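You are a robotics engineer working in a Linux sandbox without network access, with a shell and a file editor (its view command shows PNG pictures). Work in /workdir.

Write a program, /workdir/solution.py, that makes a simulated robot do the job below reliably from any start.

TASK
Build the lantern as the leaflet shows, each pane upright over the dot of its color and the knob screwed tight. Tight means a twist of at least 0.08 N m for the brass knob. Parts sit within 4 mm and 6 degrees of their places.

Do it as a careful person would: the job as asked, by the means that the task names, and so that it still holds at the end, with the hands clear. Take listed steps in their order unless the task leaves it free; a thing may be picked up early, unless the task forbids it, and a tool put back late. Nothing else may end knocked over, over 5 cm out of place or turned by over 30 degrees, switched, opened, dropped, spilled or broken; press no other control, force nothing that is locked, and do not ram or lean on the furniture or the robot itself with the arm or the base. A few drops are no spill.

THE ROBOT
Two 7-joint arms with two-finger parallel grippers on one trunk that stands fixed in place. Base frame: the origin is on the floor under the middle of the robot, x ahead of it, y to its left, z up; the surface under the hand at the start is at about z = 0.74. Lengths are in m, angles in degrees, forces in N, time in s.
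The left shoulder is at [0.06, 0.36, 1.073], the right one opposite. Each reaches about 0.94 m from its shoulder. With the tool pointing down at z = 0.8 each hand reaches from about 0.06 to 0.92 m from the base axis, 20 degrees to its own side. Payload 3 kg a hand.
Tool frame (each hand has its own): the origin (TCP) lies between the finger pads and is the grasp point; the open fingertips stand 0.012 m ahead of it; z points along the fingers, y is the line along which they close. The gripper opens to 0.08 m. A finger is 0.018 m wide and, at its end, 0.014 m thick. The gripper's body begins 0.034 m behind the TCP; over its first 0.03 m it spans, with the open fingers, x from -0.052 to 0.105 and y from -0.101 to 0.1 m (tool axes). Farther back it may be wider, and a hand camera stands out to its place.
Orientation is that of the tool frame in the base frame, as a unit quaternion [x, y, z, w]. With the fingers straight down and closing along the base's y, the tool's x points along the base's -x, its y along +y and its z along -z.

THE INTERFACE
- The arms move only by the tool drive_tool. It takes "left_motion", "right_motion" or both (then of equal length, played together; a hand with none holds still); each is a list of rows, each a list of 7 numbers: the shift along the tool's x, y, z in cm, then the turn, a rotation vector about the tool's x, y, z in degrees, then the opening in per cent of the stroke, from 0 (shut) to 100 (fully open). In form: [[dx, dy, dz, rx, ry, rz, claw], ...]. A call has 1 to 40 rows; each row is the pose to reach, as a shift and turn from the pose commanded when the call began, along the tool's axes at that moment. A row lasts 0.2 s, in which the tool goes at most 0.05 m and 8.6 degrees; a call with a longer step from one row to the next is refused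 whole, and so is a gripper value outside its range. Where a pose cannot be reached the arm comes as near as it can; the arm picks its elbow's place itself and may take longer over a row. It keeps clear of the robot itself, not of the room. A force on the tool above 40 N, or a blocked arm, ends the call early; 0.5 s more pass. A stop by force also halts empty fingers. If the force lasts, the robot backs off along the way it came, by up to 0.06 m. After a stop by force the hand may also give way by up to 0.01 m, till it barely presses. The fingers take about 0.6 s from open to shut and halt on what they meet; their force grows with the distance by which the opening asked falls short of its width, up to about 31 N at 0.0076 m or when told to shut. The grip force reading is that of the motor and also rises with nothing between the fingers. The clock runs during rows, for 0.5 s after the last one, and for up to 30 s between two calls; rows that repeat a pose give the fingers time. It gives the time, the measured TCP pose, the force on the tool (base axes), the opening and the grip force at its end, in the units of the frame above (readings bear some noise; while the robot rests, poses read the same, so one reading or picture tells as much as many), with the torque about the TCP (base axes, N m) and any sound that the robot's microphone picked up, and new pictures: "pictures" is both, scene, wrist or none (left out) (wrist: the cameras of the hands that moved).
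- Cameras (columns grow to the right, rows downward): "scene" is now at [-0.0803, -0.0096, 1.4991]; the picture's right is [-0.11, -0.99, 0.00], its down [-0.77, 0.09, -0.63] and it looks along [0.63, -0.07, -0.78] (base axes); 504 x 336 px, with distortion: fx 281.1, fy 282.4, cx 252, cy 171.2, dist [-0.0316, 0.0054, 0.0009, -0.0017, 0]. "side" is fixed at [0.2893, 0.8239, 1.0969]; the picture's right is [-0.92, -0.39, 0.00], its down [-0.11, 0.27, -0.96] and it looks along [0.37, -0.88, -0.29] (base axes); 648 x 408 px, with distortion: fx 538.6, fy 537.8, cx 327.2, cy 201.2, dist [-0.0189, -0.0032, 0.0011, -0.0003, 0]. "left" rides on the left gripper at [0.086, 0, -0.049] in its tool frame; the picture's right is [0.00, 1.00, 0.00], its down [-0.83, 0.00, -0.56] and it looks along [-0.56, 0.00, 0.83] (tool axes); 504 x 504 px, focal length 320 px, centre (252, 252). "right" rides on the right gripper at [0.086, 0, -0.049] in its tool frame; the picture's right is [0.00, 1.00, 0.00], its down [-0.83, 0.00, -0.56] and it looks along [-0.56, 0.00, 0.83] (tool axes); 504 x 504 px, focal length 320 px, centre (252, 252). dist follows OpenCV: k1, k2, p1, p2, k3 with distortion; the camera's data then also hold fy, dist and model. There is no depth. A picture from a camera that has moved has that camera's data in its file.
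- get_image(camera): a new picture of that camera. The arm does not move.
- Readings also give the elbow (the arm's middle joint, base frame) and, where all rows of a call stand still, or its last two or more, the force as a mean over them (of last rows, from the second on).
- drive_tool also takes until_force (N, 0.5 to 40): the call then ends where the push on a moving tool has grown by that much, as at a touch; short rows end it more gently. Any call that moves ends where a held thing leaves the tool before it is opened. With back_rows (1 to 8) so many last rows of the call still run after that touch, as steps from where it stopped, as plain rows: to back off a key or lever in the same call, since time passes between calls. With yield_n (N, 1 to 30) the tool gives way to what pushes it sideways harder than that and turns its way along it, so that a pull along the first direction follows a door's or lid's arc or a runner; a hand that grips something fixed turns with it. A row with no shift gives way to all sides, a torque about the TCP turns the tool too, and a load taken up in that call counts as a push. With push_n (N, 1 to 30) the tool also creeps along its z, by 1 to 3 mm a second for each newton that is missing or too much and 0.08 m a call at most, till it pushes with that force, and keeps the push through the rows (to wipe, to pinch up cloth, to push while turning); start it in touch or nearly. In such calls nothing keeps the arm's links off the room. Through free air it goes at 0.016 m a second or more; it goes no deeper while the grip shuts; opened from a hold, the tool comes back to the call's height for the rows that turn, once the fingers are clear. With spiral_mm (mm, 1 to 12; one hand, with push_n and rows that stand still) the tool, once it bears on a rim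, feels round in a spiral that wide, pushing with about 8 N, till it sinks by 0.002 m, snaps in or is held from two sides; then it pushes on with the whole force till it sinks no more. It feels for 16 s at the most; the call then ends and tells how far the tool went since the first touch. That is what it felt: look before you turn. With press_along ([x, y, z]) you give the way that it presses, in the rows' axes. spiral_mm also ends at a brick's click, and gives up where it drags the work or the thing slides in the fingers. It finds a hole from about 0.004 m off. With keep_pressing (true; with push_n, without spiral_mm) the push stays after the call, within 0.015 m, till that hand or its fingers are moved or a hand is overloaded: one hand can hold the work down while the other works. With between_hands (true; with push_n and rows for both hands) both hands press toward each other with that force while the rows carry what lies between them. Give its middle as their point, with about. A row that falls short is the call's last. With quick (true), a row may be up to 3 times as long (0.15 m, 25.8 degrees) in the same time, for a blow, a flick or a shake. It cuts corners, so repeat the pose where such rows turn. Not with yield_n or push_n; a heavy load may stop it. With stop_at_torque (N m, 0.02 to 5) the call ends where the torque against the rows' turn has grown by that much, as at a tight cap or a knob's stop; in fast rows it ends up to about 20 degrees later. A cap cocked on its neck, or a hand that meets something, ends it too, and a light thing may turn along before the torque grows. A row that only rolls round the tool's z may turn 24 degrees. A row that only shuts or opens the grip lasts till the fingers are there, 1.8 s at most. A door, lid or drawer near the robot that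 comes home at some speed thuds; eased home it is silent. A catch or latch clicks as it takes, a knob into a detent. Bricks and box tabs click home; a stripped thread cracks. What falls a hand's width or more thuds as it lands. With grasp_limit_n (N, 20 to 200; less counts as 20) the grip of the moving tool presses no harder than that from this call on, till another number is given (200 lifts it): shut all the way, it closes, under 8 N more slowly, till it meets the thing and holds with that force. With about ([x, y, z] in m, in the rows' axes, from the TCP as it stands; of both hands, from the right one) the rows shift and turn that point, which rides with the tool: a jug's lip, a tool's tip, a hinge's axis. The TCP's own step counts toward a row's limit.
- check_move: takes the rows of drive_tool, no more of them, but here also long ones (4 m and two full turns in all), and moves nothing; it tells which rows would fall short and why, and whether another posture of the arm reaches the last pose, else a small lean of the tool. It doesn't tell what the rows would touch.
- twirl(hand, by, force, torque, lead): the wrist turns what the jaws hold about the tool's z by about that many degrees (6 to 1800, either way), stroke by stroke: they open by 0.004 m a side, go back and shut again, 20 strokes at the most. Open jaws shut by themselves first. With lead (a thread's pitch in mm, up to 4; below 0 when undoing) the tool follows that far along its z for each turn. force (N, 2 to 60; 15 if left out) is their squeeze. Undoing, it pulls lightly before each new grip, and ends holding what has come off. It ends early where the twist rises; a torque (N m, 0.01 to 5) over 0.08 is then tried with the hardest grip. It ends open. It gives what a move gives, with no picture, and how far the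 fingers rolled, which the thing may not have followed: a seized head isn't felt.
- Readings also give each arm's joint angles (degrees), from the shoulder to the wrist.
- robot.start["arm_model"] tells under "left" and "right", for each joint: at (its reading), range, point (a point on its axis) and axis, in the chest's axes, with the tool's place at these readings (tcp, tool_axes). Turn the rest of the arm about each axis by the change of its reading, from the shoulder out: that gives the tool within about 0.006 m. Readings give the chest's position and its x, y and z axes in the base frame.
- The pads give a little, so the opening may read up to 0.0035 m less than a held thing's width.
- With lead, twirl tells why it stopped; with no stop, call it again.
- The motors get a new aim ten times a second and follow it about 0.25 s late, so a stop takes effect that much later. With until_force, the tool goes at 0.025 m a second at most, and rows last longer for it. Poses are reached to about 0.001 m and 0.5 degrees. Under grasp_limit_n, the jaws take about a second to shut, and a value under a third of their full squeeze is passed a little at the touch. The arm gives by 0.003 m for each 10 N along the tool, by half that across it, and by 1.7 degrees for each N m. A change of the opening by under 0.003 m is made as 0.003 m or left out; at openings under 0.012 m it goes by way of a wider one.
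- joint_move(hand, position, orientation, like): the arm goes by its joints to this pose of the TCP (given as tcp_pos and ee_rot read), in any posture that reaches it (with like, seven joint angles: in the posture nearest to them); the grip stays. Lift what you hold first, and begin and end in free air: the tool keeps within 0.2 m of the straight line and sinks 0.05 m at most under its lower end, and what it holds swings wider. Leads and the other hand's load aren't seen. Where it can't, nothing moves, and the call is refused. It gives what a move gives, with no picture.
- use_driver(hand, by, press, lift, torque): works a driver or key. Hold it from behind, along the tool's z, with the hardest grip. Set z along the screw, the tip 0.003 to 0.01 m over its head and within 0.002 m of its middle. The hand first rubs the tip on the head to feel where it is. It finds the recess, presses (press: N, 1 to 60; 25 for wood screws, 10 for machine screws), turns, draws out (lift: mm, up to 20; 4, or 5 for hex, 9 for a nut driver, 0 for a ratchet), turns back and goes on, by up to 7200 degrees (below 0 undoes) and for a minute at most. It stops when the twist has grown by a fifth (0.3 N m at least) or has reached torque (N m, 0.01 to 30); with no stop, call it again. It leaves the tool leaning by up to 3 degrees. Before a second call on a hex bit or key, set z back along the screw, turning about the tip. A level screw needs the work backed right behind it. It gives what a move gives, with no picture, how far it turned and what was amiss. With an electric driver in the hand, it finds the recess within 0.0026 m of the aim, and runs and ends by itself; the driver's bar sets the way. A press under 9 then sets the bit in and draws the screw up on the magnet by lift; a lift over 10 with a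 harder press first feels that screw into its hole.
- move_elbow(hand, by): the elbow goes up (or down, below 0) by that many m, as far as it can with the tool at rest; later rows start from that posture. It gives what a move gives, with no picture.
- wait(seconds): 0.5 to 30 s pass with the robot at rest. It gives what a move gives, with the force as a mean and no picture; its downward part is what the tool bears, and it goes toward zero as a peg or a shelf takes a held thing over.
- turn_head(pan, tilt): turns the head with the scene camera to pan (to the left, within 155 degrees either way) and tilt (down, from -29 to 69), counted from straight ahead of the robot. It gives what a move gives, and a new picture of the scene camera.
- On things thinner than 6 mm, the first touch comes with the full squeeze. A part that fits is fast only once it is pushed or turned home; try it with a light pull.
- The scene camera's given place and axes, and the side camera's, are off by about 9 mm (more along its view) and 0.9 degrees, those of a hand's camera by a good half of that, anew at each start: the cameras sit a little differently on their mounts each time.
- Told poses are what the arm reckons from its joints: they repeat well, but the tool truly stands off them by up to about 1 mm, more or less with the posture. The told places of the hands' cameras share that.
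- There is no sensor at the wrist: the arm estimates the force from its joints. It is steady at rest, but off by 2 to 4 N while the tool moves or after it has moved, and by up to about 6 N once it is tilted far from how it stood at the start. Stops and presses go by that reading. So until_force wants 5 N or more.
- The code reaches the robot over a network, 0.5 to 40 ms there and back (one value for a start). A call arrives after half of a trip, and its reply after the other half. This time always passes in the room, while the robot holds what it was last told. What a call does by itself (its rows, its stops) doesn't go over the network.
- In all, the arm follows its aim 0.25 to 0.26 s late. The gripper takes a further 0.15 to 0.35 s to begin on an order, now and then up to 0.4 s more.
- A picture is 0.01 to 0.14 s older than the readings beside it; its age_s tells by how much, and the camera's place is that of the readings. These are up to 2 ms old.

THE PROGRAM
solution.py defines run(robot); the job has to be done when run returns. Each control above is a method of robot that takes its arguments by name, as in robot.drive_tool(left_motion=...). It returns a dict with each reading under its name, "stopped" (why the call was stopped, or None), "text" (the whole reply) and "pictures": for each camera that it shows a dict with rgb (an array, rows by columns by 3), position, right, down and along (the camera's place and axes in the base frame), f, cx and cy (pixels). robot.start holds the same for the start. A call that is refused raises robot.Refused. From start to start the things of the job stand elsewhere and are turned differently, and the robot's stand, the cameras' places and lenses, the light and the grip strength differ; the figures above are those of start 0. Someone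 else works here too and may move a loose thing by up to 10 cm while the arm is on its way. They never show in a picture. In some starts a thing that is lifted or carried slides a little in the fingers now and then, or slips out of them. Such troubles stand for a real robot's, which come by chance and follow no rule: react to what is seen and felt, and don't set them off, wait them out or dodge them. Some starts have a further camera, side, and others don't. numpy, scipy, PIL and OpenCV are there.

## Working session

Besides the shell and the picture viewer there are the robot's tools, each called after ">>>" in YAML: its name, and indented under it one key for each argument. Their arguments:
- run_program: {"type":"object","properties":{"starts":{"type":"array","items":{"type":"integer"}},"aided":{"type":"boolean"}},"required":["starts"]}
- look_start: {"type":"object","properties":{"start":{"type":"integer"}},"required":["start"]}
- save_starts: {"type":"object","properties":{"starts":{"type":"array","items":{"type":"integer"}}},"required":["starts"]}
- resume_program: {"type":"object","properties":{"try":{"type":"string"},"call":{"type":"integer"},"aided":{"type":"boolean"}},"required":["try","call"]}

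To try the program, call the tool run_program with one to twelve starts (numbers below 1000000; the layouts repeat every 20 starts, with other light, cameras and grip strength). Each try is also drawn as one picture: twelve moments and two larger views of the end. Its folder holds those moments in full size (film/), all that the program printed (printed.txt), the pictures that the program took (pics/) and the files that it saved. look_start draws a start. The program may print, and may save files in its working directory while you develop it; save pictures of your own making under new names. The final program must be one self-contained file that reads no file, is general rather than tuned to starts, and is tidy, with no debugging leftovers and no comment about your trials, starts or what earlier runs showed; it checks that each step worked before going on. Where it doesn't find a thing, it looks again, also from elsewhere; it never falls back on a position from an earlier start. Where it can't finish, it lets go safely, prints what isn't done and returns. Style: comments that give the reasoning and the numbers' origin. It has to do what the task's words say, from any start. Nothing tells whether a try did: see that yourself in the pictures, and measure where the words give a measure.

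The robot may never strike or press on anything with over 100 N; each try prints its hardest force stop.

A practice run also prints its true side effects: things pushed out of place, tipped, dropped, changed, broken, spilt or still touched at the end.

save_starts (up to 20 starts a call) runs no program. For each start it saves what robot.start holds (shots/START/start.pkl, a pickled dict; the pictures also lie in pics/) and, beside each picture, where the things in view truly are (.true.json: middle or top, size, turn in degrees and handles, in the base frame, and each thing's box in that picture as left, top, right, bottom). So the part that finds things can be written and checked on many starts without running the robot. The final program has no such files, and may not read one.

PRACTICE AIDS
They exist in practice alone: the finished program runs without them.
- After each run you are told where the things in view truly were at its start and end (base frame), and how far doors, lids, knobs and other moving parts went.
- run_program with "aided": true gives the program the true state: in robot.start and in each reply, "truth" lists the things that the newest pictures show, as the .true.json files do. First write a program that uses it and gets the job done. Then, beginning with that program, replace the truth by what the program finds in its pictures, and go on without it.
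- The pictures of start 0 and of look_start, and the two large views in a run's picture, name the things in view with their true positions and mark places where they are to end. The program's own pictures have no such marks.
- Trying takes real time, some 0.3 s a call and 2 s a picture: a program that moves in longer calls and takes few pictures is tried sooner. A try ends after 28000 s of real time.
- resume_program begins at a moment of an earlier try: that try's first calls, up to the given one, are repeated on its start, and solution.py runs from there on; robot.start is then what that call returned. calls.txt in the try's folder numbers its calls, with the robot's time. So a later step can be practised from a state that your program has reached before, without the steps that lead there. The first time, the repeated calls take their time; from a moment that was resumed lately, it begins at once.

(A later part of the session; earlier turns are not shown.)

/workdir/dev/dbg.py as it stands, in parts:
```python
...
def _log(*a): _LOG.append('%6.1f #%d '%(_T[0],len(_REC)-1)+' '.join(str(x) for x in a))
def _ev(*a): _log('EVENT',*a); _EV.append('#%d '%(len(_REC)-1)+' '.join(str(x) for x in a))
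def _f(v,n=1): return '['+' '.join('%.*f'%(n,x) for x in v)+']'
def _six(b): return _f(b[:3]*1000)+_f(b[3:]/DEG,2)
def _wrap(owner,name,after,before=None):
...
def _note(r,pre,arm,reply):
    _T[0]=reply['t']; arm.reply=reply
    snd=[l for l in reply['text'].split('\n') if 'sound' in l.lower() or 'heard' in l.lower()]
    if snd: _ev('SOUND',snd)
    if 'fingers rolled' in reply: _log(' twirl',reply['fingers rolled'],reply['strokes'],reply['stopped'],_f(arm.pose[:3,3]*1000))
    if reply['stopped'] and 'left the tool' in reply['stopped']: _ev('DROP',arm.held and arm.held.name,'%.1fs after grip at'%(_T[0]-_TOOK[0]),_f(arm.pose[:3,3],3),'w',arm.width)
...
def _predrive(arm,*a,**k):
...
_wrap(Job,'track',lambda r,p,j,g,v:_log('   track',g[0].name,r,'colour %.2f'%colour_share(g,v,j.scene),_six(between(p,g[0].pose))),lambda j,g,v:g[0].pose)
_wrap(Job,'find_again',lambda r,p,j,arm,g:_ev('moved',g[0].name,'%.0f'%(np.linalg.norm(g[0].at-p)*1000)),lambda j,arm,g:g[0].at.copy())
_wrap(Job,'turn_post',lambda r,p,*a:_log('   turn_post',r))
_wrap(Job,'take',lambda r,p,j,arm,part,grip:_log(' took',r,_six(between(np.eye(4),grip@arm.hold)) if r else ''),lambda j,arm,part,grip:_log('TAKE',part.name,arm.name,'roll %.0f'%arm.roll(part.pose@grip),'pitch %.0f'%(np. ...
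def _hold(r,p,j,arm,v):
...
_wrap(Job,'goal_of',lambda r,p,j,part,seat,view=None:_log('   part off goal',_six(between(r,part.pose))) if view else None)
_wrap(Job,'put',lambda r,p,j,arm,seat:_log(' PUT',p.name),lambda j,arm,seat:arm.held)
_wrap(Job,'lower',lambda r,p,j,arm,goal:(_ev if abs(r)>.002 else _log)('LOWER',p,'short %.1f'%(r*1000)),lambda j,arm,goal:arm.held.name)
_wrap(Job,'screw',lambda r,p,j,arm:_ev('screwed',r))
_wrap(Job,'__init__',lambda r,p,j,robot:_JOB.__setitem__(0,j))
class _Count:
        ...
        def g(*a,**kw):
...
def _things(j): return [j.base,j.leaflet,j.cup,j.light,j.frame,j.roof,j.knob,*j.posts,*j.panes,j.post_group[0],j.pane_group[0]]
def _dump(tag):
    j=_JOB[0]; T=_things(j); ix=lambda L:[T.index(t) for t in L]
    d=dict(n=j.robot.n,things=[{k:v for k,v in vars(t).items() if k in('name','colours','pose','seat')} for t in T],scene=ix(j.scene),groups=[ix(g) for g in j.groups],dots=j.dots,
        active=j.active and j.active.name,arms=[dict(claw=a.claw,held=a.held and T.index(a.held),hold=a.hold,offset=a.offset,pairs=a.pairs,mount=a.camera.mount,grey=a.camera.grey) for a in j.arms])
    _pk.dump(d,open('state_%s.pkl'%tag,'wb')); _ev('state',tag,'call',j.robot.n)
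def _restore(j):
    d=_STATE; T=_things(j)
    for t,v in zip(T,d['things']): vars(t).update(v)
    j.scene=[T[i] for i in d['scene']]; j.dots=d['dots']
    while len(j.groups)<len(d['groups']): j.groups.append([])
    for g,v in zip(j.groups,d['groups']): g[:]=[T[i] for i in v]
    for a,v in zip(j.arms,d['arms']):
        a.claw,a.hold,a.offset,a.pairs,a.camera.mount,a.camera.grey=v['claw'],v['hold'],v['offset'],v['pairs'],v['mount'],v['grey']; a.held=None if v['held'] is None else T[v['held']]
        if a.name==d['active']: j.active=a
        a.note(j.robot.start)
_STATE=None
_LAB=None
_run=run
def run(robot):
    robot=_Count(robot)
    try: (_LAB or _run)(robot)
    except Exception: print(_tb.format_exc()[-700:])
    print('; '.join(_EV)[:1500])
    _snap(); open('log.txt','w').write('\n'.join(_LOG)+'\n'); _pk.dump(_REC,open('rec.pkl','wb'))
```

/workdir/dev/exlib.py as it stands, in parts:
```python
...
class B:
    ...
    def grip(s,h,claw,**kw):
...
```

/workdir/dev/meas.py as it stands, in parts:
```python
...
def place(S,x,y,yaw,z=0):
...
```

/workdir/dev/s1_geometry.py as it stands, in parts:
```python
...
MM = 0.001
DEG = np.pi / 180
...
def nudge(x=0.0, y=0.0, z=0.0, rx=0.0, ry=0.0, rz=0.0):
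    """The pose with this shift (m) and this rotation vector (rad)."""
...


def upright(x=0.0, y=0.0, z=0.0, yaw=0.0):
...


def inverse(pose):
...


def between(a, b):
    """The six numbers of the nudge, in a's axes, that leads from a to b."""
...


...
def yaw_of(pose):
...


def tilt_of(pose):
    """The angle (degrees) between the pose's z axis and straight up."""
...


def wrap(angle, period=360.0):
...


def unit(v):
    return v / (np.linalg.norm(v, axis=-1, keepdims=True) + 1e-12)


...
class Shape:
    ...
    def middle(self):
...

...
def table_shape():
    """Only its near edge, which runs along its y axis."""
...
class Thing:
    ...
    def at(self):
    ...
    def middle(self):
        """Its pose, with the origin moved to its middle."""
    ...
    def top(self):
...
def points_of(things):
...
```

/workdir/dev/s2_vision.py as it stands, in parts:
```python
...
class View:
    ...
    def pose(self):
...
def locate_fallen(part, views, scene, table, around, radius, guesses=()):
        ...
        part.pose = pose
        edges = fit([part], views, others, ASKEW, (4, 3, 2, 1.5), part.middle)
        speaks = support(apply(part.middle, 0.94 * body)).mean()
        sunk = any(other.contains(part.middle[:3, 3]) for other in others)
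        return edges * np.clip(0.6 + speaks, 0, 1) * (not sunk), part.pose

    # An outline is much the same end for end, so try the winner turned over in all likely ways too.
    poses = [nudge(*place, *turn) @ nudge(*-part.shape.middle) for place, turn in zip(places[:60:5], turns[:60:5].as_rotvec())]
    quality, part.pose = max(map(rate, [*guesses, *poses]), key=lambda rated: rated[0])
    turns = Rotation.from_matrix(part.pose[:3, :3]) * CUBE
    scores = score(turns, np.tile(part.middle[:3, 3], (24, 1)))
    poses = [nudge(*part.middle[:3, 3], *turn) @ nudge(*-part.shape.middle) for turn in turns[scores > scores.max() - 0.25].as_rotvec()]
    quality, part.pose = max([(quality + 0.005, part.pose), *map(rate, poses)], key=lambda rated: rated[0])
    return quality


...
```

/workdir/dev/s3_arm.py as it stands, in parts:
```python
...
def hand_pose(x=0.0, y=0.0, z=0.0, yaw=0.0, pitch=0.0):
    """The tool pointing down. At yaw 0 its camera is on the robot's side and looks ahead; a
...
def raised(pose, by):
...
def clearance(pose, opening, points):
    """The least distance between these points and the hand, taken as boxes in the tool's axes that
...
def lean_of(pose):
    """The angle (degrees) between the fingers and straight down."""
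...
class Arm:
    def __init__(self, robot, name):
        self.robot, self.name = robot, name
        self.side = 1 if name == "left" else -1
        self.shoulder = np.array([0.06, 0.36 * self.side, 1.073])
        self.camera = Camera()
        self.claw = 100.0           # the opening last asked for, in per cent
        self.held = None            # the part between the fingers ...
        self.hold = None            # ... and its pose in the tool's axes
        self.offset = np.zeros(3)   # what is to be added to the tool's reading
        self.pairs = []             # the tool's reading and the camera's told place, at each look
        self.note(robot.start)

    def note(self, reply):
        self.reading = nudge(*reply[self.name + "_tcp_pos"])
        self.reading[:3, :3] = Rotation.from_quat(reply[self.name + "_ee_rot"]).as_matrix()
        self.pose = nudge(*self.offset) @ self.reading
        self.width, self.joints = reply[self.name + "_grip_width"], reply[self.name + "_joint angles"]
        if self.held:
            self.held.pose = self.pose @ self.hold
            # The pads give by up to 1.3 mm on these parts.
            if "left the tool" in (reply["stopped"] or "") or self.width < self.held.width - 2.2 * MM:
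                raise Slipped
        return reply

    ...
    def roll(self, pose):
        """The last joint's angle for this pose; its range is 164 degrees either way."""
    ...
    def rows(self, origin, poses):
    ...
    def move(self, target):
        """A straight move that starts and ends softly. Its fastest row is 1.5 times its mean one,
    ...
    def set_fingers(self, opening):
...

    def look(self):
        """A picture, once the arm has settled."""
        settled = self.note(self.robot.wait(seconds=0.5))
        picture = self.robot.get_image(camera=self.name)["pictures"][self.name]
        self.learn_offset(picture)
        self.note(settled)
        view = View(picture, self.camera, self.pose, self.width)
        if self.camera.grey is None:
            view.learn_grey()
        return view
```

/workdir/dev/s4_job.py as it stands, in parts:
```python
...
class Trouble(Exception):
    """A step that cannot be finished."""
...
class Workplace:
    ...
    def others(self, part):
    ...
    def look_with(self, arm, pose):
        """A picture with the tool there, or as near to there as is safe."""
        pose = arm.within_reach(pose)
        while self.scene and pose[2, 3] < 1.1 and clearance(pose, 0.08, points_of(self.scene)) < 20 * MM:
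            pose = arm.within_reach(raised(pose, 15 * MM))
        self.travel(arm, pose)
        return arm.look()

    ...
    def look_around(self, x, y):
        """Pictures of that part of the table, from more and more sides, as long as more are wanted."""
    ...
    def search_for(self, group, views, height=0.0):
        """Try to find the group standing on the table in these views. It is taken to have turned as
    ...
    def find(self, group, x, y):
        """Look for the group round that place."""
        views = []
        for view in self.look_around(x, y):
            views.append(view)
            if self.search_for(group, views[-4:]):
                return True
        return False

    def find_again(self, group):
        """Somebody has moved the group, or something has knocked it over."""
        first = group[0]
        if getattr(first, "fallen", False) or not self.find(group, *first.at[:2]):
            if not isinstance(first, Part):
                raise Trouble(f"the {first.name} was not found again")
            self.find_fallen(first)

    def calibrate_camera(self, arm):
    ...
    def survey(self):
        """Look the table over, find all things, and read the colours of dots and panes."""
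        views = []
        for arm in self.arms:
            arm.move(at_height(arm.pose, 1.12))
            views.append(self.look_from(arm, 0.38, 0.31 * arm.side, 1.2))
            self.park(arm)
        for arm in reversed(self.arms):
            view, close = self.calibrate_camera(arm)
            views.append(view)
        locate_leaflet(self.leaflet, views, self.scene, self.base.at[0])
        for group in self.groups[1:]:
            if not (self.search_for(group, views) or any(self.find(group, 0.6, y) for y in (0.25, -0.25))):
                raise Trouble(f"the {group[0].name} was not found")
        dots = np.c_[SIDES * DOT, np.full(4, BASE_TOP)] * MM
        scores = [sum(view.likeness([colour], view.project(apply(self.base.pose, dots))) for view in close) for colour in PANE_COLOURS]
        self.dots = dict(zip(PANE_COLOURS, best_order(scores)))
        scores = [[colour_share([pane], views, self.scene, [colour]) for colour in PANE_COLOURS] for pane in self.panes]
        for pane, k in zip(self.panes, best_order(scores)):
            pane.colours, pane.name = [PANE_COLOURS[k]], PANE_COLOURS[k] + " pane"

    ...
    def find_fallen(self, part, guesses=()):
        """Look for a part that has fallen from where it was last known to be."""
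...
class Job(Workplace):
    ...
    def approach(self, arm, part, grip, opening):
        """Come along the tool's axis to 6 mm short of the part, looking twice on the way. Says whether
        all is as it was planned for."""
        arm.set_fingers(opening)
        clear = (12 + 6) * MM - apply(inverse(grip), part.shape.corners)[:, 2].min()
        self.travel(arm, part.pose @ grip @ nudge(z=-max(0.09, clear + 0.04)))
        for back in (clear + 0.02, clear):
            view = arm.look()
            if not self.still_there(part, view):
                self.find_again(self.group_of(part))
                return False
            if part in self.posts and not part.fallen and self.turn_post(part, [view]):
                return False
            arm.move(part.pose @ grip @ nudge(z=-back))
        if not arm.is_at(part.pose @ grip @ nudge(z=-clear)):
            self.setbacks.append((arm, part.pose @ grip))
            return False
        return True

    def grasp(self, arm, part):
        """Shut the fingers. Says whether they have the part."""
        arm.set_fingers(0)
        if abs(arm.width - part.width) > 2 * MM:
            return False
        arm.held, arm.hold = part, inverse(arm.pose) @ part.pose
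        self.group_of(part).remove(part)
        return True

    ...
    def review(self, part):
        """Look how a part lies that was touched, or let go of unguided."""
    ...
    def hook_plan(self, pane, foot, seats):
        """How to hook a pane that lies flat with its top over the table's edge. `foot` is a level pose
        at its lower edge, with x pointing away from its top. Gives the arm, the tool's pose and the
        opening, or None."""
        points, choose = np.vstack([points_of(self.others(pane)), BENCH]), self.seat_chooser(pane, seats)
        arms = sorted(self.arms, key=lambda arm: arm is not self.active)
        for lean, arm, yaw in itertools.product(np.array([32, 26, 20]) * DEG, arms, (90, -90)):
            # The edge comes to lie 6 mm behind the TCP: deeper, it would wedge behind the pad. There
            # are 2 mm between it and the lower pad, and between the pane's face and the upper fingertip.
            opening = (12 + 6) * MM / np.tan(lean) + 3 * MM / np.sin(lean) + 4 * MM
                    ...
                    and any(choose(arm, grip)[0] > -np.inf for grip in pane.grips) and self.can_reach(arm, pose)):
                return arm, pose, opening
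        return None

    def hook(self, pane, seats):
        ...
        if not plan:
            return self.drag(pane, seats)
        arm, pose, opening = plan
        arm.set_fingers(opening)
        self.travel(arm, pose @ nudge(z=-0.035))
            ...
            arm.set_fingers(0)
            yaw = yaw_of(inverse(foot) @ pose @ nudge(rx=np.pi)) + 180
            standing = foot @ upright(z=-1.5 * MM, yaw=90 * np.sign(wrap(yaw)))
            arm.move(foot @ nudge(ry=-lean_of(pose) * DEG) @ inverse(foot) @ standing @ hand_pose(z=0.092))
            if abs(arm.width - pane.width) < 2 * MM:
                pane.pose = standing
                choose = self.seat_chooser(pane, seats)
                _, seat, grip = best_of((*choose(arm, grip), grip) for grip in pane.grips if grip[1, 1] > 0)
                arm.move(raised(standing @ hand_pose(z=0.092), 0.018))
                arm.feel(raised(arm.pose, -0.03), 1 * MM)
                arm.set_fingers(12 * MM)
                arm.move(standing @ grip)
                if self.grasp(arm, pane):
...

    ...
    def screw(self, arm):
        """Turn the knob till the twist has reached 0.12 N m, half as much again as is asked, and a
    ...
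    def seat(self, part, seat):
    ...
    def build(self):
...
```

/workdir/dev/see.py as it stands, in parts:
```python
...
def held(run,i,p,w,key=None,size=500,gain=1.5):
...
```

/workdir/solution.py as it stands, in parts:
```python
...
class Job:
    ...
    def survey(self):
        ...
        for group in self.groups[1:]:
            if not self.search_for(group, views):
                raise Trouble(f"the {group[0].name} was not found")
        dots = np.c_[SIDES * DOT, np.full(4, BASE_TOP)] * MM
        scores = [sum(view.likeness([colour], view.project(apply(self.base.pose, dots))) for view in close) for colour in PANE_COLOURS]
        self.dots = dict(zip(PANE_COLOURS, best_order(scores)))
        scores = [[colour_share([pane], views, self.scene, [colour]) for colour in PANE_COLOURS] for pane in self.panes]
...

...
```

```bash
        search([part], [view], self.scene, grid(y=(2 * MM, 0.25 * MM), rx=(DEG, 0.5 * DEG), rz=(2 * DEG * turns, 0.5 * DEG)), 1.0, arm.pose)
        quality, kept = fit([part], [view], self.scene, spread, (4, 3, 2, 1.5), arm.pose), part.pose
        search([part], [view], self.scene, grid(x=(8 * MM, MM), z=(10 * MM, MM), ry=(12 * DEG, DEG)), 1.3, arm.pose)
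        slid = fit([part], [view], self.scene, spread, about=arm.pose)
        if slid < quality + 0.08:
            part.pose = kept
        arm.hold = inverse(arm.pose) @ part.pose
        return max(quality, slid)

    def goal_of(self, part, seat, view=None):
        """Where the part belongs. What rests on another part goes by that part's own place."""
        guide = {self.light: self.cup, self.roof: self.frame, self.knob: self.roof}.get(part)
        if view:
            # A camera's tilt that is 0.3 degrees off would shift the posts' tops by 0.6 mm.
            tall = len(self.lantern) > 4
            fit(self.lantern, [view], self.scene, [MM, MM, MM, 0.3 * DEG * tall, 0.3 * DEG * tall, DEG], (2, 1.5))
        if not guide:
            return self.base.pose @ seat
        if view:
            fit([guide], [view], self.scene, [0.4 * MM, 0.4 * MM, 0, 0, 0, 0.5 * DEG * (guide is not self.cup)], (2, 1.5))
        return guide.pose @ inverse(guide.seat) @ seat

    def line_up(self, arm, seat, aside):
        """Bring the held part to 3 mm over its way in, and give its goal. Part and lantern are measured
        in the same picture, so the errors of arm and camera cancel."""
        part = arm.held
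        # How far it may be off, in its own axes: a pane has only 0.5 mm to either side.
        play = np.array([1.5, 0.2, 2.0, 1.5, 1.5, 0.35] if part in self.panes else [0.6, 0.6, 2.0, 0.6, 0.6, 1.0]) * np.repeat([MM, DEG], 3)
        nearby = grid(x=(2 * MM, MM), y=(2 * MM, MM), rx=(NOTCH[3], NOTCH[3]), ry=(NOTCH[3], NOTCH[3]))
        self.travel(arm, raised(self.goal_of(part, seat), part.entry + 0.035) @ inverse(arm.hold))
        for gap in [15 * MM] + [3 * MM] * 6:
            view = arm.look()
            self.check_hold(arm, view)
            if not self.track(self.lantern, [view]):
                self.find_again(self.lantern)
                return None
            goal = self.goal_of(part, seat, view)
            over = nudge(*arm.pose[:3, :2] @ aside) @ goal @ nudge(z=part.entry + gap)

            def miss(tool):
                return np.linalg.norm(between(over, tool @ arm.hold) / play)

            best = min(arm.notched(over @ inverse(arm.hold), nearby), key=miss)
            if miss(arm.pose) < max(1.2, miss(best) + 0.4):
                break
            arm.move(best)
        return goal

    def lower(self, arm, goal):
        """Feel the part into its way, then down to its seat. Gives how far short of it it is."""
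        part = arm.held

        def short():
            return part.at[2] - goal[2, 3]

        inside = part.entry - 5 * MM
        arm.aim_here()
        arm.feel(raised(arm.pose, inside - short()), 1 * MM, 7 if part in self.panes else 11)
        if short() > inside + 2.5 * MM and part in (self.cup, self.light):
            # It bears on the rim of a round recess that is hardly wider than itself.
            arm.drive([arm.pose] * 3, push_n=8, spiral_mm=2)
        if short() < inside + 2.5 * MM:
            if short() > 4 * MM:
                arm.feel(raised(arm.pose, 3 * MM - short()), 4 * MM, 10)
            if short() < 5 * MM:
                arm.feel(raised(arm.pose, -8 * MM - short()), 1 * MM, 10)
        return short()

    def screw(self, arm):
        """Turn the knob till the twist has reached 0.12 N m, half as much again as is asked, and a
        further call moves it no more. The stud's pitch is 1 mm."""
        for _ in range(6):
            reply = arm.note(self.robot.twirl(hand=arm.name, by=1800, torque=0.12, lead=1.0))
            if reply["stopped"] and "twist" not in reply["stopped"]:
                break
            if reply["stopped"] and reply["fingers rolled"] < 15:
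                return
        raise Trouble("the knob does not get tight")

    def put(self, arm, seat):
        """Set the held part in. Says whether it is seen in its place afterwards."""
        part = arm.held
        # A picture tells least along its line of sight, the tool's x: that is where to try next.
        step = 0.4 * MM if part in self.panes else 0.9 * MM
        for aside in ((0, 0), (0, 0), (1, 0), (-1, 0), (0, 1), (0, -1), (2, 0), (-2, 0), (1, 1), (-1, -1), (1, -1), (-1, 1)):
            goal = self.line_up(arm, seat, np.multiply(aside, [0.9 * MM, step]))
            if goal is not None:
                if self.lower(arm, goal) < 2.7 * MM:
                    break
                arm.move(raised(arm.pose, 0.02))
        else:
            self.setbacks.append((arm, self.base.pose @ seat @ inverse(arm.hold)))
            self.set_down(arm)
            self.review(part)
            return False
        if part is self.knob:
            arm.held = None
            self.screw(arm)
            seat = at_height(seat, TIGHT_KNOB_Z * MM)
        self.release(arm, part.opening)
        self.seat(part, seat)
        view = arm.look()
        self.track(self.lantern, [view])
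        seen = fit([part], [view], self.scene, [1 * MM, 1 * MM, 1 * MM, DEG, DEG, DEG], (4, 3, 2, 1.5)) > 0.3 and self.is_seated(part, seat)
        part.pose = self.base.pose @ seat
        if not seen:
            self.lantern.remove(part)
            self.review(part)
        return seen

    def is_seated(self, part, seat):
        """Within 2.5 mm and 4 degrees, well inside the task's 4 mm and 6 degrees."""
        miss = between(self.base.pose @ seat @ nudge(*part.shape.middle), part.middle)
        return np.linalg.norm(miss[:3]) < 2.5 * MM and np.linalg.norm(miss[3:5 if part.is_round else 6]) < 4 * DEG

    def seat(self, part, seat):
        part.pose, part.seat, part.fallen = self.base.pose @ seat, seat, False
        self.lantern.append(part)

    # ---- The leaflet's steps

    def advance(self, part, seats):
        """One step toward having the part in one of these seats. Says whether it is there."""
        for seat in seats if part.fallen and part is not self.knob else []:
            if self.is_seated(part, seat):
                self.seat(part, seat)
                return True
        room, arm, grip, seat = self.plan(part, part.grips, self.seat_chooser(part, seats))
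        if room > -np.inf:
            return self.can_reach(arm, part.pose @ grip) and self.take(arm, part, grip) and self.put(arm, seat)
        room, arm, grip, place = self.plan(part, part.odd_grips(), self.rest_chooser(part))
        if room > -np.inf:
            if self.can_reach(arm, part.pose @ grip, place @ grip) and self.take(arm, part, grip):
                self.set_down(arm)
                self.review(part)
        elif part in self.panes:
            hooked = self.hook(part, seats)
            return bool(hooked) and self.put(*hooked)
        else:
            self.drag(part, seats)
        return False

    def install(self, choose):
        """Set in the part that `choose` gives, in one of the seats that it gives."""
        self.setbacks = []
        for _ in range(40):     # sliding a pane right across the table takes some 20 strokes
            part, seats = choose()
            guesses = [part.pose, *(self.base.pose @ seat for seat in seats[:4])]
            try:
                if self.advance(part, seats):
                    return
            except Slipped:
                self.let_go()
                self.find_fallen(part, guesses)
        raise Trouble(f"the {part.name} could not be set in")

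    def let_go(self):
        """Empty the hand: whatever it still holds is set down on the table."""
        arm = self.active
        if arm and arm.held:
            try:
                if arm.width > 1.5 * MM:
                    arm.least_width = 1.0 * MM
                    self.set_down(arm)
            except Slipped:
                pass
            arm.held = None

    def next_post(self):
        """A fallen post comes first, since it may lie in the way. Else it is the turn of the socket
        that is hardest to serve, while there are still posts to choose from."""
        seats = [upright(z=POST_Z * MM, yaw=yaw) @ nudge(-SOCKET * MM, -SOCKET * MM) for yaw in QUARTERS]
        taken = [post.seat[:2, 3] for post in self.posts if post in self.lantern]
        free = [seat for seat in seats if all(np.linalg.norm(seat[:2, 3] - place) > 0.02 for place in taken)]
        loose = [post for post in self.posts if post not in self.lantern]
        for post in loose:
            if post.fallen:
                return post, free
        offers = [best_of((self.plan(post, post.grips, self.seat_chooser(post, [seat]))[0], post, seat) for post in loose) for seat in free]
        _, post, seat = min(offers, key=lambda offer: offer[0])
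        return post, [seat]

    def read_grooves(self):
        """A post's grooves must face its neighbours, so see how each is turned in its block."""
        block = self.post_group[0]
        for _ in range(3):
            arm = self.left if block.at[1] > 0 else self.right
            views = [self.look_at(arm, [*block.at[:2], TABLE + 0.11], 0.2, yaw, -10) for yaw in (-30, 30)]
            if self.track(self.post_group, views):
                break
            self.find_again(self.post_group)
        for post in self.posts:
            fit([post], views, self.scene, [0.5 * MM, 0.5 * MM, 0, DEG, DEG, 2 * DEG])
            self.turn_post(post, views)

    def build(self):
        def centred(z, turns):
            return [upright(z=z * MM, yaw=yaw) for yaw in turns]

        self.survey()
        self.install(lambda: (self.cup, centred(CUP_Z, ALL_ROUND)))
        self.install(lambda: (self.light, centred(LIGHT_Z, ALL_ROUND)))
        self.read_grooves()
        for _ in self.posts:
            self.install(self.next_post)
        for pane in self.panes:
            side = upright(z=BASE_TOP * MM, yaw=90 * self.dots[pane.colours[0]]) @ upright(SOCKET * MM, yaw=90)
            self.install(lambda: (pane, [side @ upright(yaw=yaw) for yaw in HALVES]))
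        self.install(lambda: (self.frame, centred(FRAME_Z, QUARTERS)))
        self.install(lambda: (self.roof, centred(ROOF_Z, QUARTERS)))
        self.install(lambda: (self.knob, centred(KNOB_Z, ALL_ROUND)))

    def leave(self):
        self.let_go()
        if self.active:
            self.park(self.active)


def run(robot):
    job = Job(robot)
    for step in (job.build, job.leave):
        try:
            step()
        except (Trouble, robot.Refused) as trouble:
            print(f"Stopped: {trouble}.")
    missing = [part.name for part in (job.cup, job.light, *job.posts, *job.panes, job.frame, job.roof, job.knob) if part not in job.lantern]
    print("Not set in: " + ", ".join(missing) + "." if missing else "The lantern is built, and its knob is tight.")
E
```

```text
(no output)
```

```bash
cd /workdir; cat > /tmp/ed.py <<'E'
def edit(p,*pairs):
    s=open('/workdir/dev/'+p).read()
    for a,b in zip(pairs[::2],pairs[1::2]):
        assert s.count(a)==1,(s.count(a),a)
        s=s.replace(a,b)
    open('/workdir/dev/'+p,'w').write(s)
E
cp /tmp/ed.py dev/ed.py; python - <<'E'
exec(open('/workdir/dev/ed.py').read())
edit('s1_geometry.py','''def unit(v):''','''def best_of(offers):
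    """Of tuples that begin with a score, the one with the highest."""
    return max(offers, key=lambda offer: offer[0], default=(-np.inf, None))


def unit(v):''')
edit('s2_vision.py',"max(map(rate, [*guesses, *poses]), key=lambda rated: rated[0])","best_of(map(rate, [*guesses, *poses]))",
"max([(quality + 0.005, part.pose), *map(rate, poses)], key=lambda rated: rated[0])","best_of([(quality + 0.005, part.pose), *map(rate, poses)])")
edit('s3_arm.py','''        self.hold = None            # ... and its pose in the tool's axes
''','''        self.hold = None            # ... its pose in the tool's axes ...
        self.least_width = 0.0      # ... and the opening under which it must be gone
''','''            # The pads give by up to 1.3 mm on these parts.
''','',"self.width < self.held.width - 2.2 * MM:","self.width < self.least_width:",
'''    def look(self):''','''    def twirl(self, **options):
        """Turn what is held, stroke by stroke. That ends with the fingers open."""
        self.held = None
        reply = self.note(self.robot.twirl(hand=self.name, **options))
        self.claw = min(100.0, self.width / 0.08 * 100)
        return reply

    def look(self):''')
edit('s4_job.py',
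'''        while self.scene and pose[2, 3] < 1.1 and clearance(pose, 0.08, points_of(self.scene)) < 20 * MM:''',
'''        while self.scene and pose[2, 3] < 1.1 and clearance(pose, 0.08, points_of(self.others(arm.held))) < 20 * MM:''',
'''        """Look for the group round that place."""
        views = []
        for view in self.look_around(x, y):
            views.append(view)
            if self.search_for(group, views[-4:]):
                return True
        return False
''','''        """Look for the group round that place. Gives the views in which it was found, if any."""
        views = []
        for view in self.look_around(x, y):
            views = views[-3:] + [view]
            if self.search_for(group, views):
                return views
        return []
''',
'''        if getattr(first, "fallen", False) or not self.find(group, *first.at[:2]):
            if not isinstance(first, Part):
                raise Trouble(f"the {first.name} was not found again")
            self.find_fallen(first)
''','''        if isinstance(first, Part):
            if first.fallen or not self.find(group, *first.at[:2]):
                self.find_fallen(first)
        elif not self.find(group, *first.at[:2]):
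            raise Trouble(f"the {first.name} was not found again")
''',
'''            if not (self.search_for(group, views) or any(self.find(group, 0.6, y) for y in (0.25, -0.25))):
                raise Trouble(f"the {group[0].name} was not found")
''','''            if not self.search_for(group, views):
                views += self.find(group, 0.6, 0.25) or self.find(group, 0.6, -0.25)
            if group[0] not in self.scene:
                raise Trouble(f"the {group[0].name} was not found")
''',
"if part in self.posts and not part.fallen and self.turn_post","if part in self.posts and tilt_of(part.pose) < 45 and self.turn_post",
'''        arm.held, arm.hold = part, inverse(arm.pose) @ part.pose
''','''        # The pads give by up to 1.3 mm on these parts.
        arm.held, arm.hold, arm.least_width = part, inverse(arm.pose) @ part.pose, part.width - 2.2 * MM
''',
'''        at its lower edge, with x pointing away from its top. Gives the arm, the tool's pose and the
        opening, or None."""''','''        at its lower edge, with x pointing away from its top. Gives the arm, the opening, the tool's
        pose and its yaw, or None."""''',
'''                return arm, pose, opening
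''','''                return arm, opening, pose, yaw
''',
"        arm, pose, opening = plan\n","        arm, opening, pose, yaw = plan\n",
'''            yaw = yaw_of(inverse(foot) @ pose @ nudge(rx=np.pi)) + 180
            standing = foot @ upright(z=-1.5 * MM, yaw=90 * np.sign(wrap(yaw)))
            arm.move(foot @ nudge(ry=-lean_of(pose) * DEG) @ inverse(foot) @ standing @ hand_pose(z=0.092))
            if abs(arm.width - pane.width) < 2 * MM:
                pane.pose = standing
''','''            arm.move(foot @ nudge(ry=-lean_of(pose) * DEG) @ hand_pose(z=0.092, yaw=yaw))
            if abs(arm.width - pane.width) < 2 * MM:
                pane.pose = foot @ upright(z=-1.5 * MM, yaw=yaw)
''',
"arm.move(raised(standing @ hand_pose(z=0.092), 0.018))","arm.move(raised(pane.pose @ hand_pose(z=0.092), 0.018))",
"arm.move(standing @ grip)","arm.move(pane.pose @ grip)",
"reply = arm.note(self.robot.twirl(hand=arm.name, by=1800, torque=0.12, lead=1.0))","reply = arm.twirl(by=1800, torque=0.12, lead=1.0)",
'''            arm.held = None
            self.screw(arm)
''','''            self.screw(arm)
''',
'''        self.seat(part, seat)
        view = arm.look()''','''        self.count_in(part, seat)
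        view = arm.look()''',
'''            self.lantern.remove(part)
            self.review(part)
''','''            self.lantern.remove(part)
            if part is self.knob:
                raise Trouble("the knob is tight, but is not seen to sit straight on the roof")
            self.review(part)
''',
"    def seat(self, part, seat):","    def count_in(self, part, seat):",
'''                self.seat(part, seat)
                return True''','''                self.count_in(part, seat)
                return True''')
edit('dbg.py',
"_wrap(Job,'find_again',lambda r,p,j,arm,g:_ev('moved',g[0].name,'%.0f'%(np.linalg.norm(g[0].at-p)*1000)),lambda j,arm,g:g[0].at.copy())",
'''_wrap(Job,'find_again',lambda r,p,j,g:_ev('moved',p[0].name,'%.0f'%(np.linalg.norm(p[0].at-p[1])*1000)),lambda j,g:(g[0],g[0].at.copy()))
def _lies(t): return '%s at %s tilt %.0f'%(t.name,_f(t.middle[:3,3],3),tilt_of(t.pose))
_wrap(globals(),'locate_fallen',lambda r,p,t,*a,**k:(_QUIET.pop(),_log('  locate_fallen %.2f'%r,_lies(t))),lambda *a,**k:_QUIET.append(1))
_wrap(Job,'find_fallen',lambda r,p,j,t,*a:(_ev('FOUND',_lies(t)),_dump('f%d'%(len(_REC)-1),True)))
_wrap(Job,'set_down',lambda r,p,j,arm:_ev('set',p.name[:4],'tilt %.0f'%tilt_of(p.pose)),lambda j,arm:arm.held)
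_wrap(Job,'drag',lambda r,p,j,t,s:(_log('DRAGGED',_lies(t),'%.0f'%(np.arctan2(t.pose[1,2],t.pose[0,2])/DEG)),_EV.append('d')))
_wrap(Job,'hook',lambda r,p,j,t,s:r and _ev('hooked'))
_wrap(Job,'hook_plan',lambda r,p,j,t,foot,s:_log('  hook_plan',_f(foot[:2,3],3),r and (r[0].name,'%.0f'%lean_of(r[2]),r[3])))
_wrap(Job,'can_reach',lambda r,p,j,arm,*poses:r or _log('  CANNOT REACH',arm.name,[(_f(q[:3,3],3),'%.0f'%lean_of(q)) for q in poses]))
_wrap(Job,'table_edge',lambda r,p,j:p and _log('edge %.4f'%r),lambda j:j.table is None)
_wrap(Job,'is_seated',lambda r,p,j,t,seat:_log('   seated',r,_six(between(j.base.pose@seat,t.pose))) if not t.fallen or r else None)
_wrap(Job,'review',lambda r,p,j,t:_log(' review',_lies(t)))''',
"_log('TAKE',part.name,arm.name,'roll %.0f'%arm.roll(part.pose@grip),'pitch %.0f'%(np.arcsin(grip[2,0])/DEG),_f(part.at,3))","_log('TAKE',part.name,arm.name,'roll %.0f'%arm.roll(part.pose@grip),'lean %.0f/%.0f'%(lean_of(part.pose@grip),lean_of(grip)),'grip',_f(grip[:3,3]*1000),_f(part.at,3))",
"_log(' took',r,_six(between(np.eye(4),grip@arm.hold)) if r else '')","(_log(' took',r,_six(between(np.eye(4),grip@arm.hold)) if r else ''),r or _EV.append('notook'))",
"_wrap(Job,'put',lambda r,p,j,arm,seat:_log(' PUT',p.name)","_wrap(Job,'put',lambda r,p,j,arm,seat:(_log if r else _ev)(' PUT',p.name,r)",
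"_wrap(Job,'screw',lambda r,p,j,arm:_ev('screwed',r))\n","",
"def _dump(tag):","def _dump(tag,quiet=False):",
"if k in('name','colours','pose','seat')","if k in('name','colours','pose','seat','fallen')",
"dots=j.dots,","dots=j.dots,table=j.table and j.table.pose,",
"_ev('state',tag,'call',j.robot.n)","(_log if quiet else _ev)('state',tag,'call',j.robot.n)",
"j.dots=d['dots']\n","j.dots=d['dots']\n    if d.get('table') is not None: j.table=Thing('table',table_shape(),pose=d['table'])\n",
"_STATE=None\n",'''_DROPS={}; _P=dict(p=0.0,salt=0,only=None,t=(1.4,5.2)); _RNG=[None]
_drive1=Arm.drive
def _inject(arm,poses,**k):
    p=arm.held
    if p is not None and p not in _DROPS:
        u,t=_RNG[0].uniform(),_RNG[0].uniform(*_P['t']); _DROPS[p]=t if u<_P['p'] and (not _P['only'] or any(n in p.name for n in _P['only'])) else None
    if p is not None and _DROPS[p] and not k:
        n=int((_DROPS[p]-(_T[0]-_TOOK[0]))/0.2)-1
        if n<len(poses):
            n=max(n,0); t=_DROPS[p]; _DROPS[p]=None; rows=arm.rows(arm.pose,poses[:n+4])
            for r in list(rows.values())[0][n:]: r[6]=(p.width+5*MM)/.08*100
            arm.held=None; _predrive(arm); arm.note(arm.robot.drive_tool(**rows)); arm.set_fingers(0); arm.held=p; p.pose=arm.pose@arm.hold
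            _ev('INJECT',p.name,'%.1f'%t,_f(arm.pose[:3,3],2)); raise Slipped
    return _drive1(arm,poses,**k)
Arm.drive=_inject
_STATE=None
''',
"    robot=_Count(robot)\n","    robot=_Count(robot); _RNG[0]=np.random.default_rng(int(robot.start['pictures']['left']['rgb'].sum() if 'left' in robot.start['pictures'] else 0)+_P['salt'])\n",
"    if snd: _ev('SOUND',snd)","    if snd: _log('SOUND',snd)")
E
cat > dev/build.sh <<'E'
#!/bin/bash
# build.sh [final | python settings for the debug hooks]
cd /workdir; cat dev/s[0-9]_*.py > solution.py
[ "$1" = final ] || { cat dev/dbg.py >> solution.py; echo "$1" >> solution.py; }
python -c "import ast;ast.parse(open('/workdir/solution.py').read())" && wc -l solution.py
E
dev/build.sh "_P.update(p=1.0,only=['cup','tea','post'],t=(2.0,5.2))"; python -c "
exec(open('solution.py').read()); print('ok')"; python -m pyflakes solution.py 2>&1 | head
```

```text
1902 solution.py
ok
python3.13: No module named pyflakes
```

>>> run_program:
  starts: [1,4]

```text
start 1: the program ran to its end; ended at 1967 s after 1245 calls; force stops 0; side effects: none; picture: runs/044_start1/film.png
truly, at the start (base frame, m): lantern base middle [0.633, 0.012, 0.752], turned -179.0 degrees; brass cup middle [0.467, 0.077, 0.75], turned 97.0 degrees; battery tea light middle [0.456, -0.269, 0.763], turned -160.0 degrees; grooved post middle [0.686, 0.297, 0.807], turned -81.0 degrees; grooved post middle [0.694, 0.248, 0.807], turned -171.0 degrees; grooved post middle [0.702, 0.198, 0.807], turned -81.0 degrees; grooved post middle [0.709, 0.149, 0.807], turned -171.0 degrees; red heart pane middle [0.572, -0.154, 0.794], turned -106.0 degrees; yellow star pane middle [0.495, -0.132, 0.794], turned -106.0 degrees; green fir pane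 middle [0.611, -0.165, 0.794], turned -106.0 degrees; blue flower pane middle [0.534, -0.143, 0.794], turned -106.0 degrees; top frame middle [0.544, 0.387, 0.749], turned -64.0 degrees; copper roof middle [0.563, -0.415, 0.771], turned 148.0 degrees; brass knob middle [0.74, -0.222, 0.755], turned 60.0 degrees; post block middle [0.698, 0.223, 0.75], turned -81.0 degrees; pane block middle [0.553, -0.148, 0.749], turned -106.0 degrees
truly, at the end (base frame, m): lantern base middle [0.633, 0.012, 0.752], turned -179.0 degrees; brass cup middle [0.49, 0.137, 0.75], turned 19.0 degrees; battery tea light middle [0.456, -0.269, 0.763], turned -160.0 degrees; grooved post middle [0.686, 0.297, 0.807], turned -81.0 degrees; grooved post middle [0.694, 0.248, 0.807], turned -171.0 degrees; grooved post middle [0.702, 0.198, 0.807], turned -81.0 degrees; grooved post middle [0.709, 0.149, 0.807], turned -171.0 degrees; red heart pane middle [0.572, -0.154, 0.794], turned -106.0 degrees; yellow star pane middle [0.495, -0.132, 0.794], turned -106.0 degrees; green fir pane middle [0.611, -0.165, 0.794], turned -106.0 degrees; blue flower pane middle [0.534, -0.143, 0.794], turned -106.0 degrees; top frame middle [0.544, 0.387, 0.749], turned -64.0 degrees; copper roof middle [0.563, -0.415, 0.771], turned 148.0 degrees; brass knob middle [0.74, -0.222, 0.755], turned 60.0 degrees
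Stopped: the cup could not be set in.
Not set in: cup, tea light, post, post, post, post, green pane, red pane, blue pane, yellow pane, top frame, roof, knob.
#13 INJECT cup 3.0 [0.64 0.01 0.92]; #22 FOUND cup at [0.597 0.027 0.778] tilt 153; #25 slide cup 0.18 [0.2 -0.1] 0.1; #25 set cup tilt 85; #37 FOUND cup at [0.460 0.004 0.752] tilt 176; #40 set cup tilt 100; #46 slide cup 0.27 [-0.8 10.2] 1.3; #46 set cup tilt 85; #58 FOUND cup at [0.488 0.120 0.753] tilt 160; #61 slide cup 0.19 [0.4 -0.1] 0.1; #61 set cup tilt 85; #67 slide cup 0.30 [2.4 -1.2] -2.9; #67 set cup tilt 10; #79 FOUND cup at [0.450 0.143 0.750] tilt 177; #79 moved cup 2; notook; #82 set cup tilt 100; #93 FOUND cup at [0.432 0.109 0.753] tilt 160; #93 moved cup 1; notook; #96 slide cup 0.29 [0.3 0.2] -0.0; #96 set cup tilt 85; #108 FOUND cup at [0.475 0.197 0.753] tilt 165; #117 FOUND cup at [0.448 0.106 0.752] tilt 169; #117 moved cup 93; notook; #120 set cup tilt 100; #131 FOUND cup at [0.447 0.182 0.757] tilt 145; #131 moved cup 10; notook; #140 FOUND cup at [0.448 0.183 0.754] tilt 159; #140 moved cup 2; notook; #143 slide cup 0.28 [2.2 10.2] 0.6; #143 set cup tilt 85; #154 FOUND cup at [0.463 0.212 0.759] tilt 144; #154 moved cup 2; notook; #163 FOUND cup at [0.466 0.213 0.748] tilt 172; #163 moved cup 10; notook; #172 FOUND cup at [0.464 0.213 0.752] tilt 164; #172 moved cup 4; notook; #175 slide cup 0.40 [0.9 9.1] 2.1; #175 set cup tilt 85; #181 set cup tilt 10; #193 FOUND cup at [0.451 0.142 0.753] tilt 164; #193 moved cup 5; notook; notook; #198 slide cup 0.23 [-0.3 10.0] 2.2; #198 set cup tilt 86; #204 slide cup 0.28 [8.6 6.2] 6.3; #204 set cup tilt 85;

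start 4: the program ran to its end; ended at 1838 s after 1140 calls; force stops 0; side effects: none; picture: runs/044_start4/film.png
truly, at the start (base frame, m): lantern base middle [0.51, -0.012, 0.752], turned 136.0 degrees; brass cup middle [0.296, -0.043, 0.75], turned -25.0 degrees; battery tea light middle [0.3, 0.026, 0.763], turned 100.0 degrees; grooved post middle [0.561, 0.326, 0.807], turned -88.0 degrees; grooved post middle [0.563, 0.276, 0.807], turned -178.0 degrees; grooved post middle [0.565, 0.226, 0.807], turned -88.0 degrees; grooved post middle [0.567, 0.176, 0.807], turned -178.0 degrees; red heart pane middle [0.597, -0.25, 0.794], turned -91.0 degrees; yellow star pane middle [0.517, -0.248, 0.794], turned -91.0 degrees; green fir pane middle [0.637, -0.251, 0.794], turned -91.0 degrees; blue flower pane middle [0.557, -0.249, 0.794], turned -91.0 degrees; top frame middle [0.405, 0.36, 0.749], turned -105.0 degrees; copper roof middle [0.384, -0.272, 0.771], turned 44.0 degrees; brass knob middle [0.358, 0.078, 0.755], turned 179.0 degrees; pane block middle [0.577, -0.25, 0.749], turned -91.0 degrees; post block middle [0.564, 0.251, 0.75], turned -88.0 degrees
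truly, at the end (base frame, m): lantern base middle [0.51, -0.012, 0.752], turned 136.0 degrees; brass cup middle [0.37, -0.096, 0.764], turned 17.0 degrees; battery tea light middle [0.3, 0.026, 0.763], turned 100.0 degrees; grooved post middle [0.561, 0.326, 0.807], turned -88.0 degrees; grooved post middle [0.563, 0.276, 0.807], turned -178.0 degrees; grooved post middle [0.565, 0.226, 0.807], turned -88.0 degrees; grooved post middle [0.567, 0.176, 0.807], turned -178.0 degrees; red heart pane middle [0.597, -0.25, 0.794], turned -91.0 degrees; yellow star pane middle [0.517, -0.248, 0.794], turned -91.0 degrees; green fir pane middle [0.637, -0.251, 0.794], turned -91.0 degrees; blue flower pane middle [0.557, -0.249, 0.794], turned -91.0 degrees; top frame middle [0.405, 0.36, 0.749], turned -105.0 degrees; copper roof middle [0.384, -0.272, 0.771], turned 44.0 degrees; brass knob middle [0.358, 0.078, 0.755], turned 179.0 degrees; post block middle [0.564, 0.251, 0.75], turned -88.0 degrees; pane block middle [0.577, -0.25, 0.749], turned -91.0 degrees
Stopped: the cup could not be set in.
Not set in: cup, tea light, post, post, post, post, yellow pane, blue pane, red pane, green pane, top frame, roof, knob.
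#14 moved cup 81; notook; #16 INJECT cup 2.2 [0.43 -0.06 0.92]; #25 FOUND cup at [0.367 -0.094 0.752] tilt 166; notook; notook; #38 slide cup 0.45 [0.1 0.2] 0.3; #38 set cup tilt 100; notook; #49 set cup tilt 10; #55 set cup tilt 100; #61 slide cup 0.15 [-7.5 -8.0] -8.0; #61 set cup tilt 86; #73 FOUND cup at [0.306 -0.137 0.753] tilt 159; #73 moved cup 2; notook; #82 FOUND cup at [0.306 -0.138 0.753] tilt 154; #82 moved cup 3; notook; notook; #87 slide cup 0.22 [-7.2 -7.6] -7.9; #87 set cup tilt 85; notook; notook; notook; notook; #113 set cup tilt 70; #124 FOUND cup at [0.332 -0.125 0.753] tilt 162; #124 moved cup 12; notook; #127 slide cup 0.23 [-0.1 -0.1] 0.2; #127 set cup tilt 85; #133 set cup tilt 40; #139 slide cup 0.25 [1.6 10.2] 12.1; #139 set cup tilt 85; #150 FOUND cup at [0.321 -0.110 0.753] tilt 162; #150 moved cup 3; notook; #153 slide cup 0.25 [-0.1 -0.2] 0.2; #153 set cup tilt 85; #159 set cup tilt 25; #165 slide cup 0.17 [-0.3 -0.0] 0.1; #165 set cup tilt 85; #171 set cup tilt 40; #177 slide cup 0.34 [0.2 -0.2] -0.2; #177 set cup tilt 85; d
```

```bash
cd /workdir; grep -n "locate_fallen\|EVENT\|TAKE" runs/044_start1/log.txt | head -40 | cut -c1-150; python dev/see.py 044_start1 6 250 20:cup 21:cup 22:cup 23:cup 24:cup 25:cup 26:cup 27:cup 28:cup 35:cup 36:cup 37:cup 41:cup 42:cup 43:cup 68:cup 69:cup 70:cup
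```

```text
14:  74.6 #11 TAKE cup right roll -2 lean 0/0 grip [0.0 0.0 21.0] [0.468 0.077 0.740]
24: 109.0 #13 EVENT INJECT cup 3.0 [0.64 0.01 0.92]
27: 146.5 #19   locate_fallen 0.73 cup at [0.597 0.027 0.780] tilt 151
30: 168.9 #22   locate_fallen 0.71 cup at [0.597 0.027 0.778] tilt 153
31: 168.9 #22 EVENT FOUND cup at [0.597 0.027 0.778] tilt 153
33: 168.9 #22 TAKE cup right roll 128 lean 20/135 grip [-0.0 -0.0 3.0] [0.593 0.026 0.787]
42: 197.4 #25 EVENT slide cup 0.18 [0.2 -0.1] 0.1
44: 203.8 #25 EVENT set cup tilt 85
45: 227.6 #28   locate_fallen 0.83 cup at [0.462 0.000 0.754] tilt 161
47: 227.6 #28 TAKE cup right roll 147 lean 27/135 grip [0.7 0.0 1.0] [0.461 -0.003 0.763]
53: 287.1 #34   locate_fallen 0.69 cup at [0.459 0.004 0.753] tilt 147
54: 309.8 #37   locate_fallen 0.94 cup at [0.460 0.004 0.752] tilt 176
55: 309.8 #37 EVENT FOUND cup at [0.460 0.004 0.752] tilt 176
59: 324.8 #37 TAKE cup left roll 122 lean 26/150 grip [-0.0 0.0 3.0] [0.460 0.004 0.762]
69: 355.9 #40 EVENT set cup tilt 100
70: 381.9 #43   locate_fallen 0.82 cup at [0.415 0.169 0.753] tilt 163
72: 389.8 #43 TAKE cup right roll -9 lean 28/135 grip [1.5 0.0 -2.0] [0.415 0.172 0.762]
81: 416.4 #46 EVENT slide cup 0.27 [-0.8 10.2] 1.3
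83: 424.4 #46 EVENT set cup tilt 85
84: 452.7 #49   locate_fallen 0.91 cup at [0.449 0.038 0.764] tilt 91
86: 465.8 #49 TAKE cup left roll 87 lean 31/60 grip [4.4 0.0 17.0] [0.459 0.038 0.764]
92: 506.2 #55   locate_fallen 0.68 cup at [0.489 0.120 0.749] tilt 171
93: 536.2 #58   locate_fallen 0.71 cup at [0.488 0.120 0.753] tilt 160
94: 536.2 #58 EVENT FOUND cup at [0.488 0.120 0.753] tilt 160
96: 536.2 #58 TAKE cup left roll 95 lean 29/135 grip [2.6 0.0 -4.1] [0.492 0.120 0.761]
105: 563.9 #61 EVENT slide cup 0.19 [0.4 -0.1] 0.1
107: 570.0 #61 EVENT set cup tilt 85
108: 595.9 #64   locate_fallen 0.74 cup at [0.435 0.120 0.764] tilt 90
110: 595.9 #64 TAKE cup left roll 53 lean 30/60 grip [3.6 0.0 17.0] [0.443 0.116 0.764]
119: 622.1 #67 EVENT slide cup 0.30 [2.4 -1.2] -2.9
121: 629.2 #67 EVENT set cup tilt 10
122: 655.3 #70   locate_fallen 0.82 cup at [0.450 0.143 0.751] tilt 170
124: 655.3 #70 TAKE cup left roll -23 lean 26/150 grip [0.6 0.0 -0.3] [0.448 0.142 0.760]
127: 694.0 #76   locate_fallen 0.97 cup at [0.449 0.143 0.751] tilt 177
128: 722.1 #79   locate_fallen 0.85 cup at [0.450 0.143 0.750] tilt 177
129: 722.1 #79 EVENT FOUND cup at [0.450 0.143 0.750] tilt 177
131: 722.1 #79 EVENT moved cup 2
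134: 722.1 #79 TAKE cup left roll 143 lean 28/150 grip [0.4 0.0 -4.2] [0.449 0.143 0.760]
144: 762.4 #82 EVENT set cup tilt 100
145: 784.0 #85   locate_fallen 0.74 cup at [0.431 0.109 0.752] tilt 159
```

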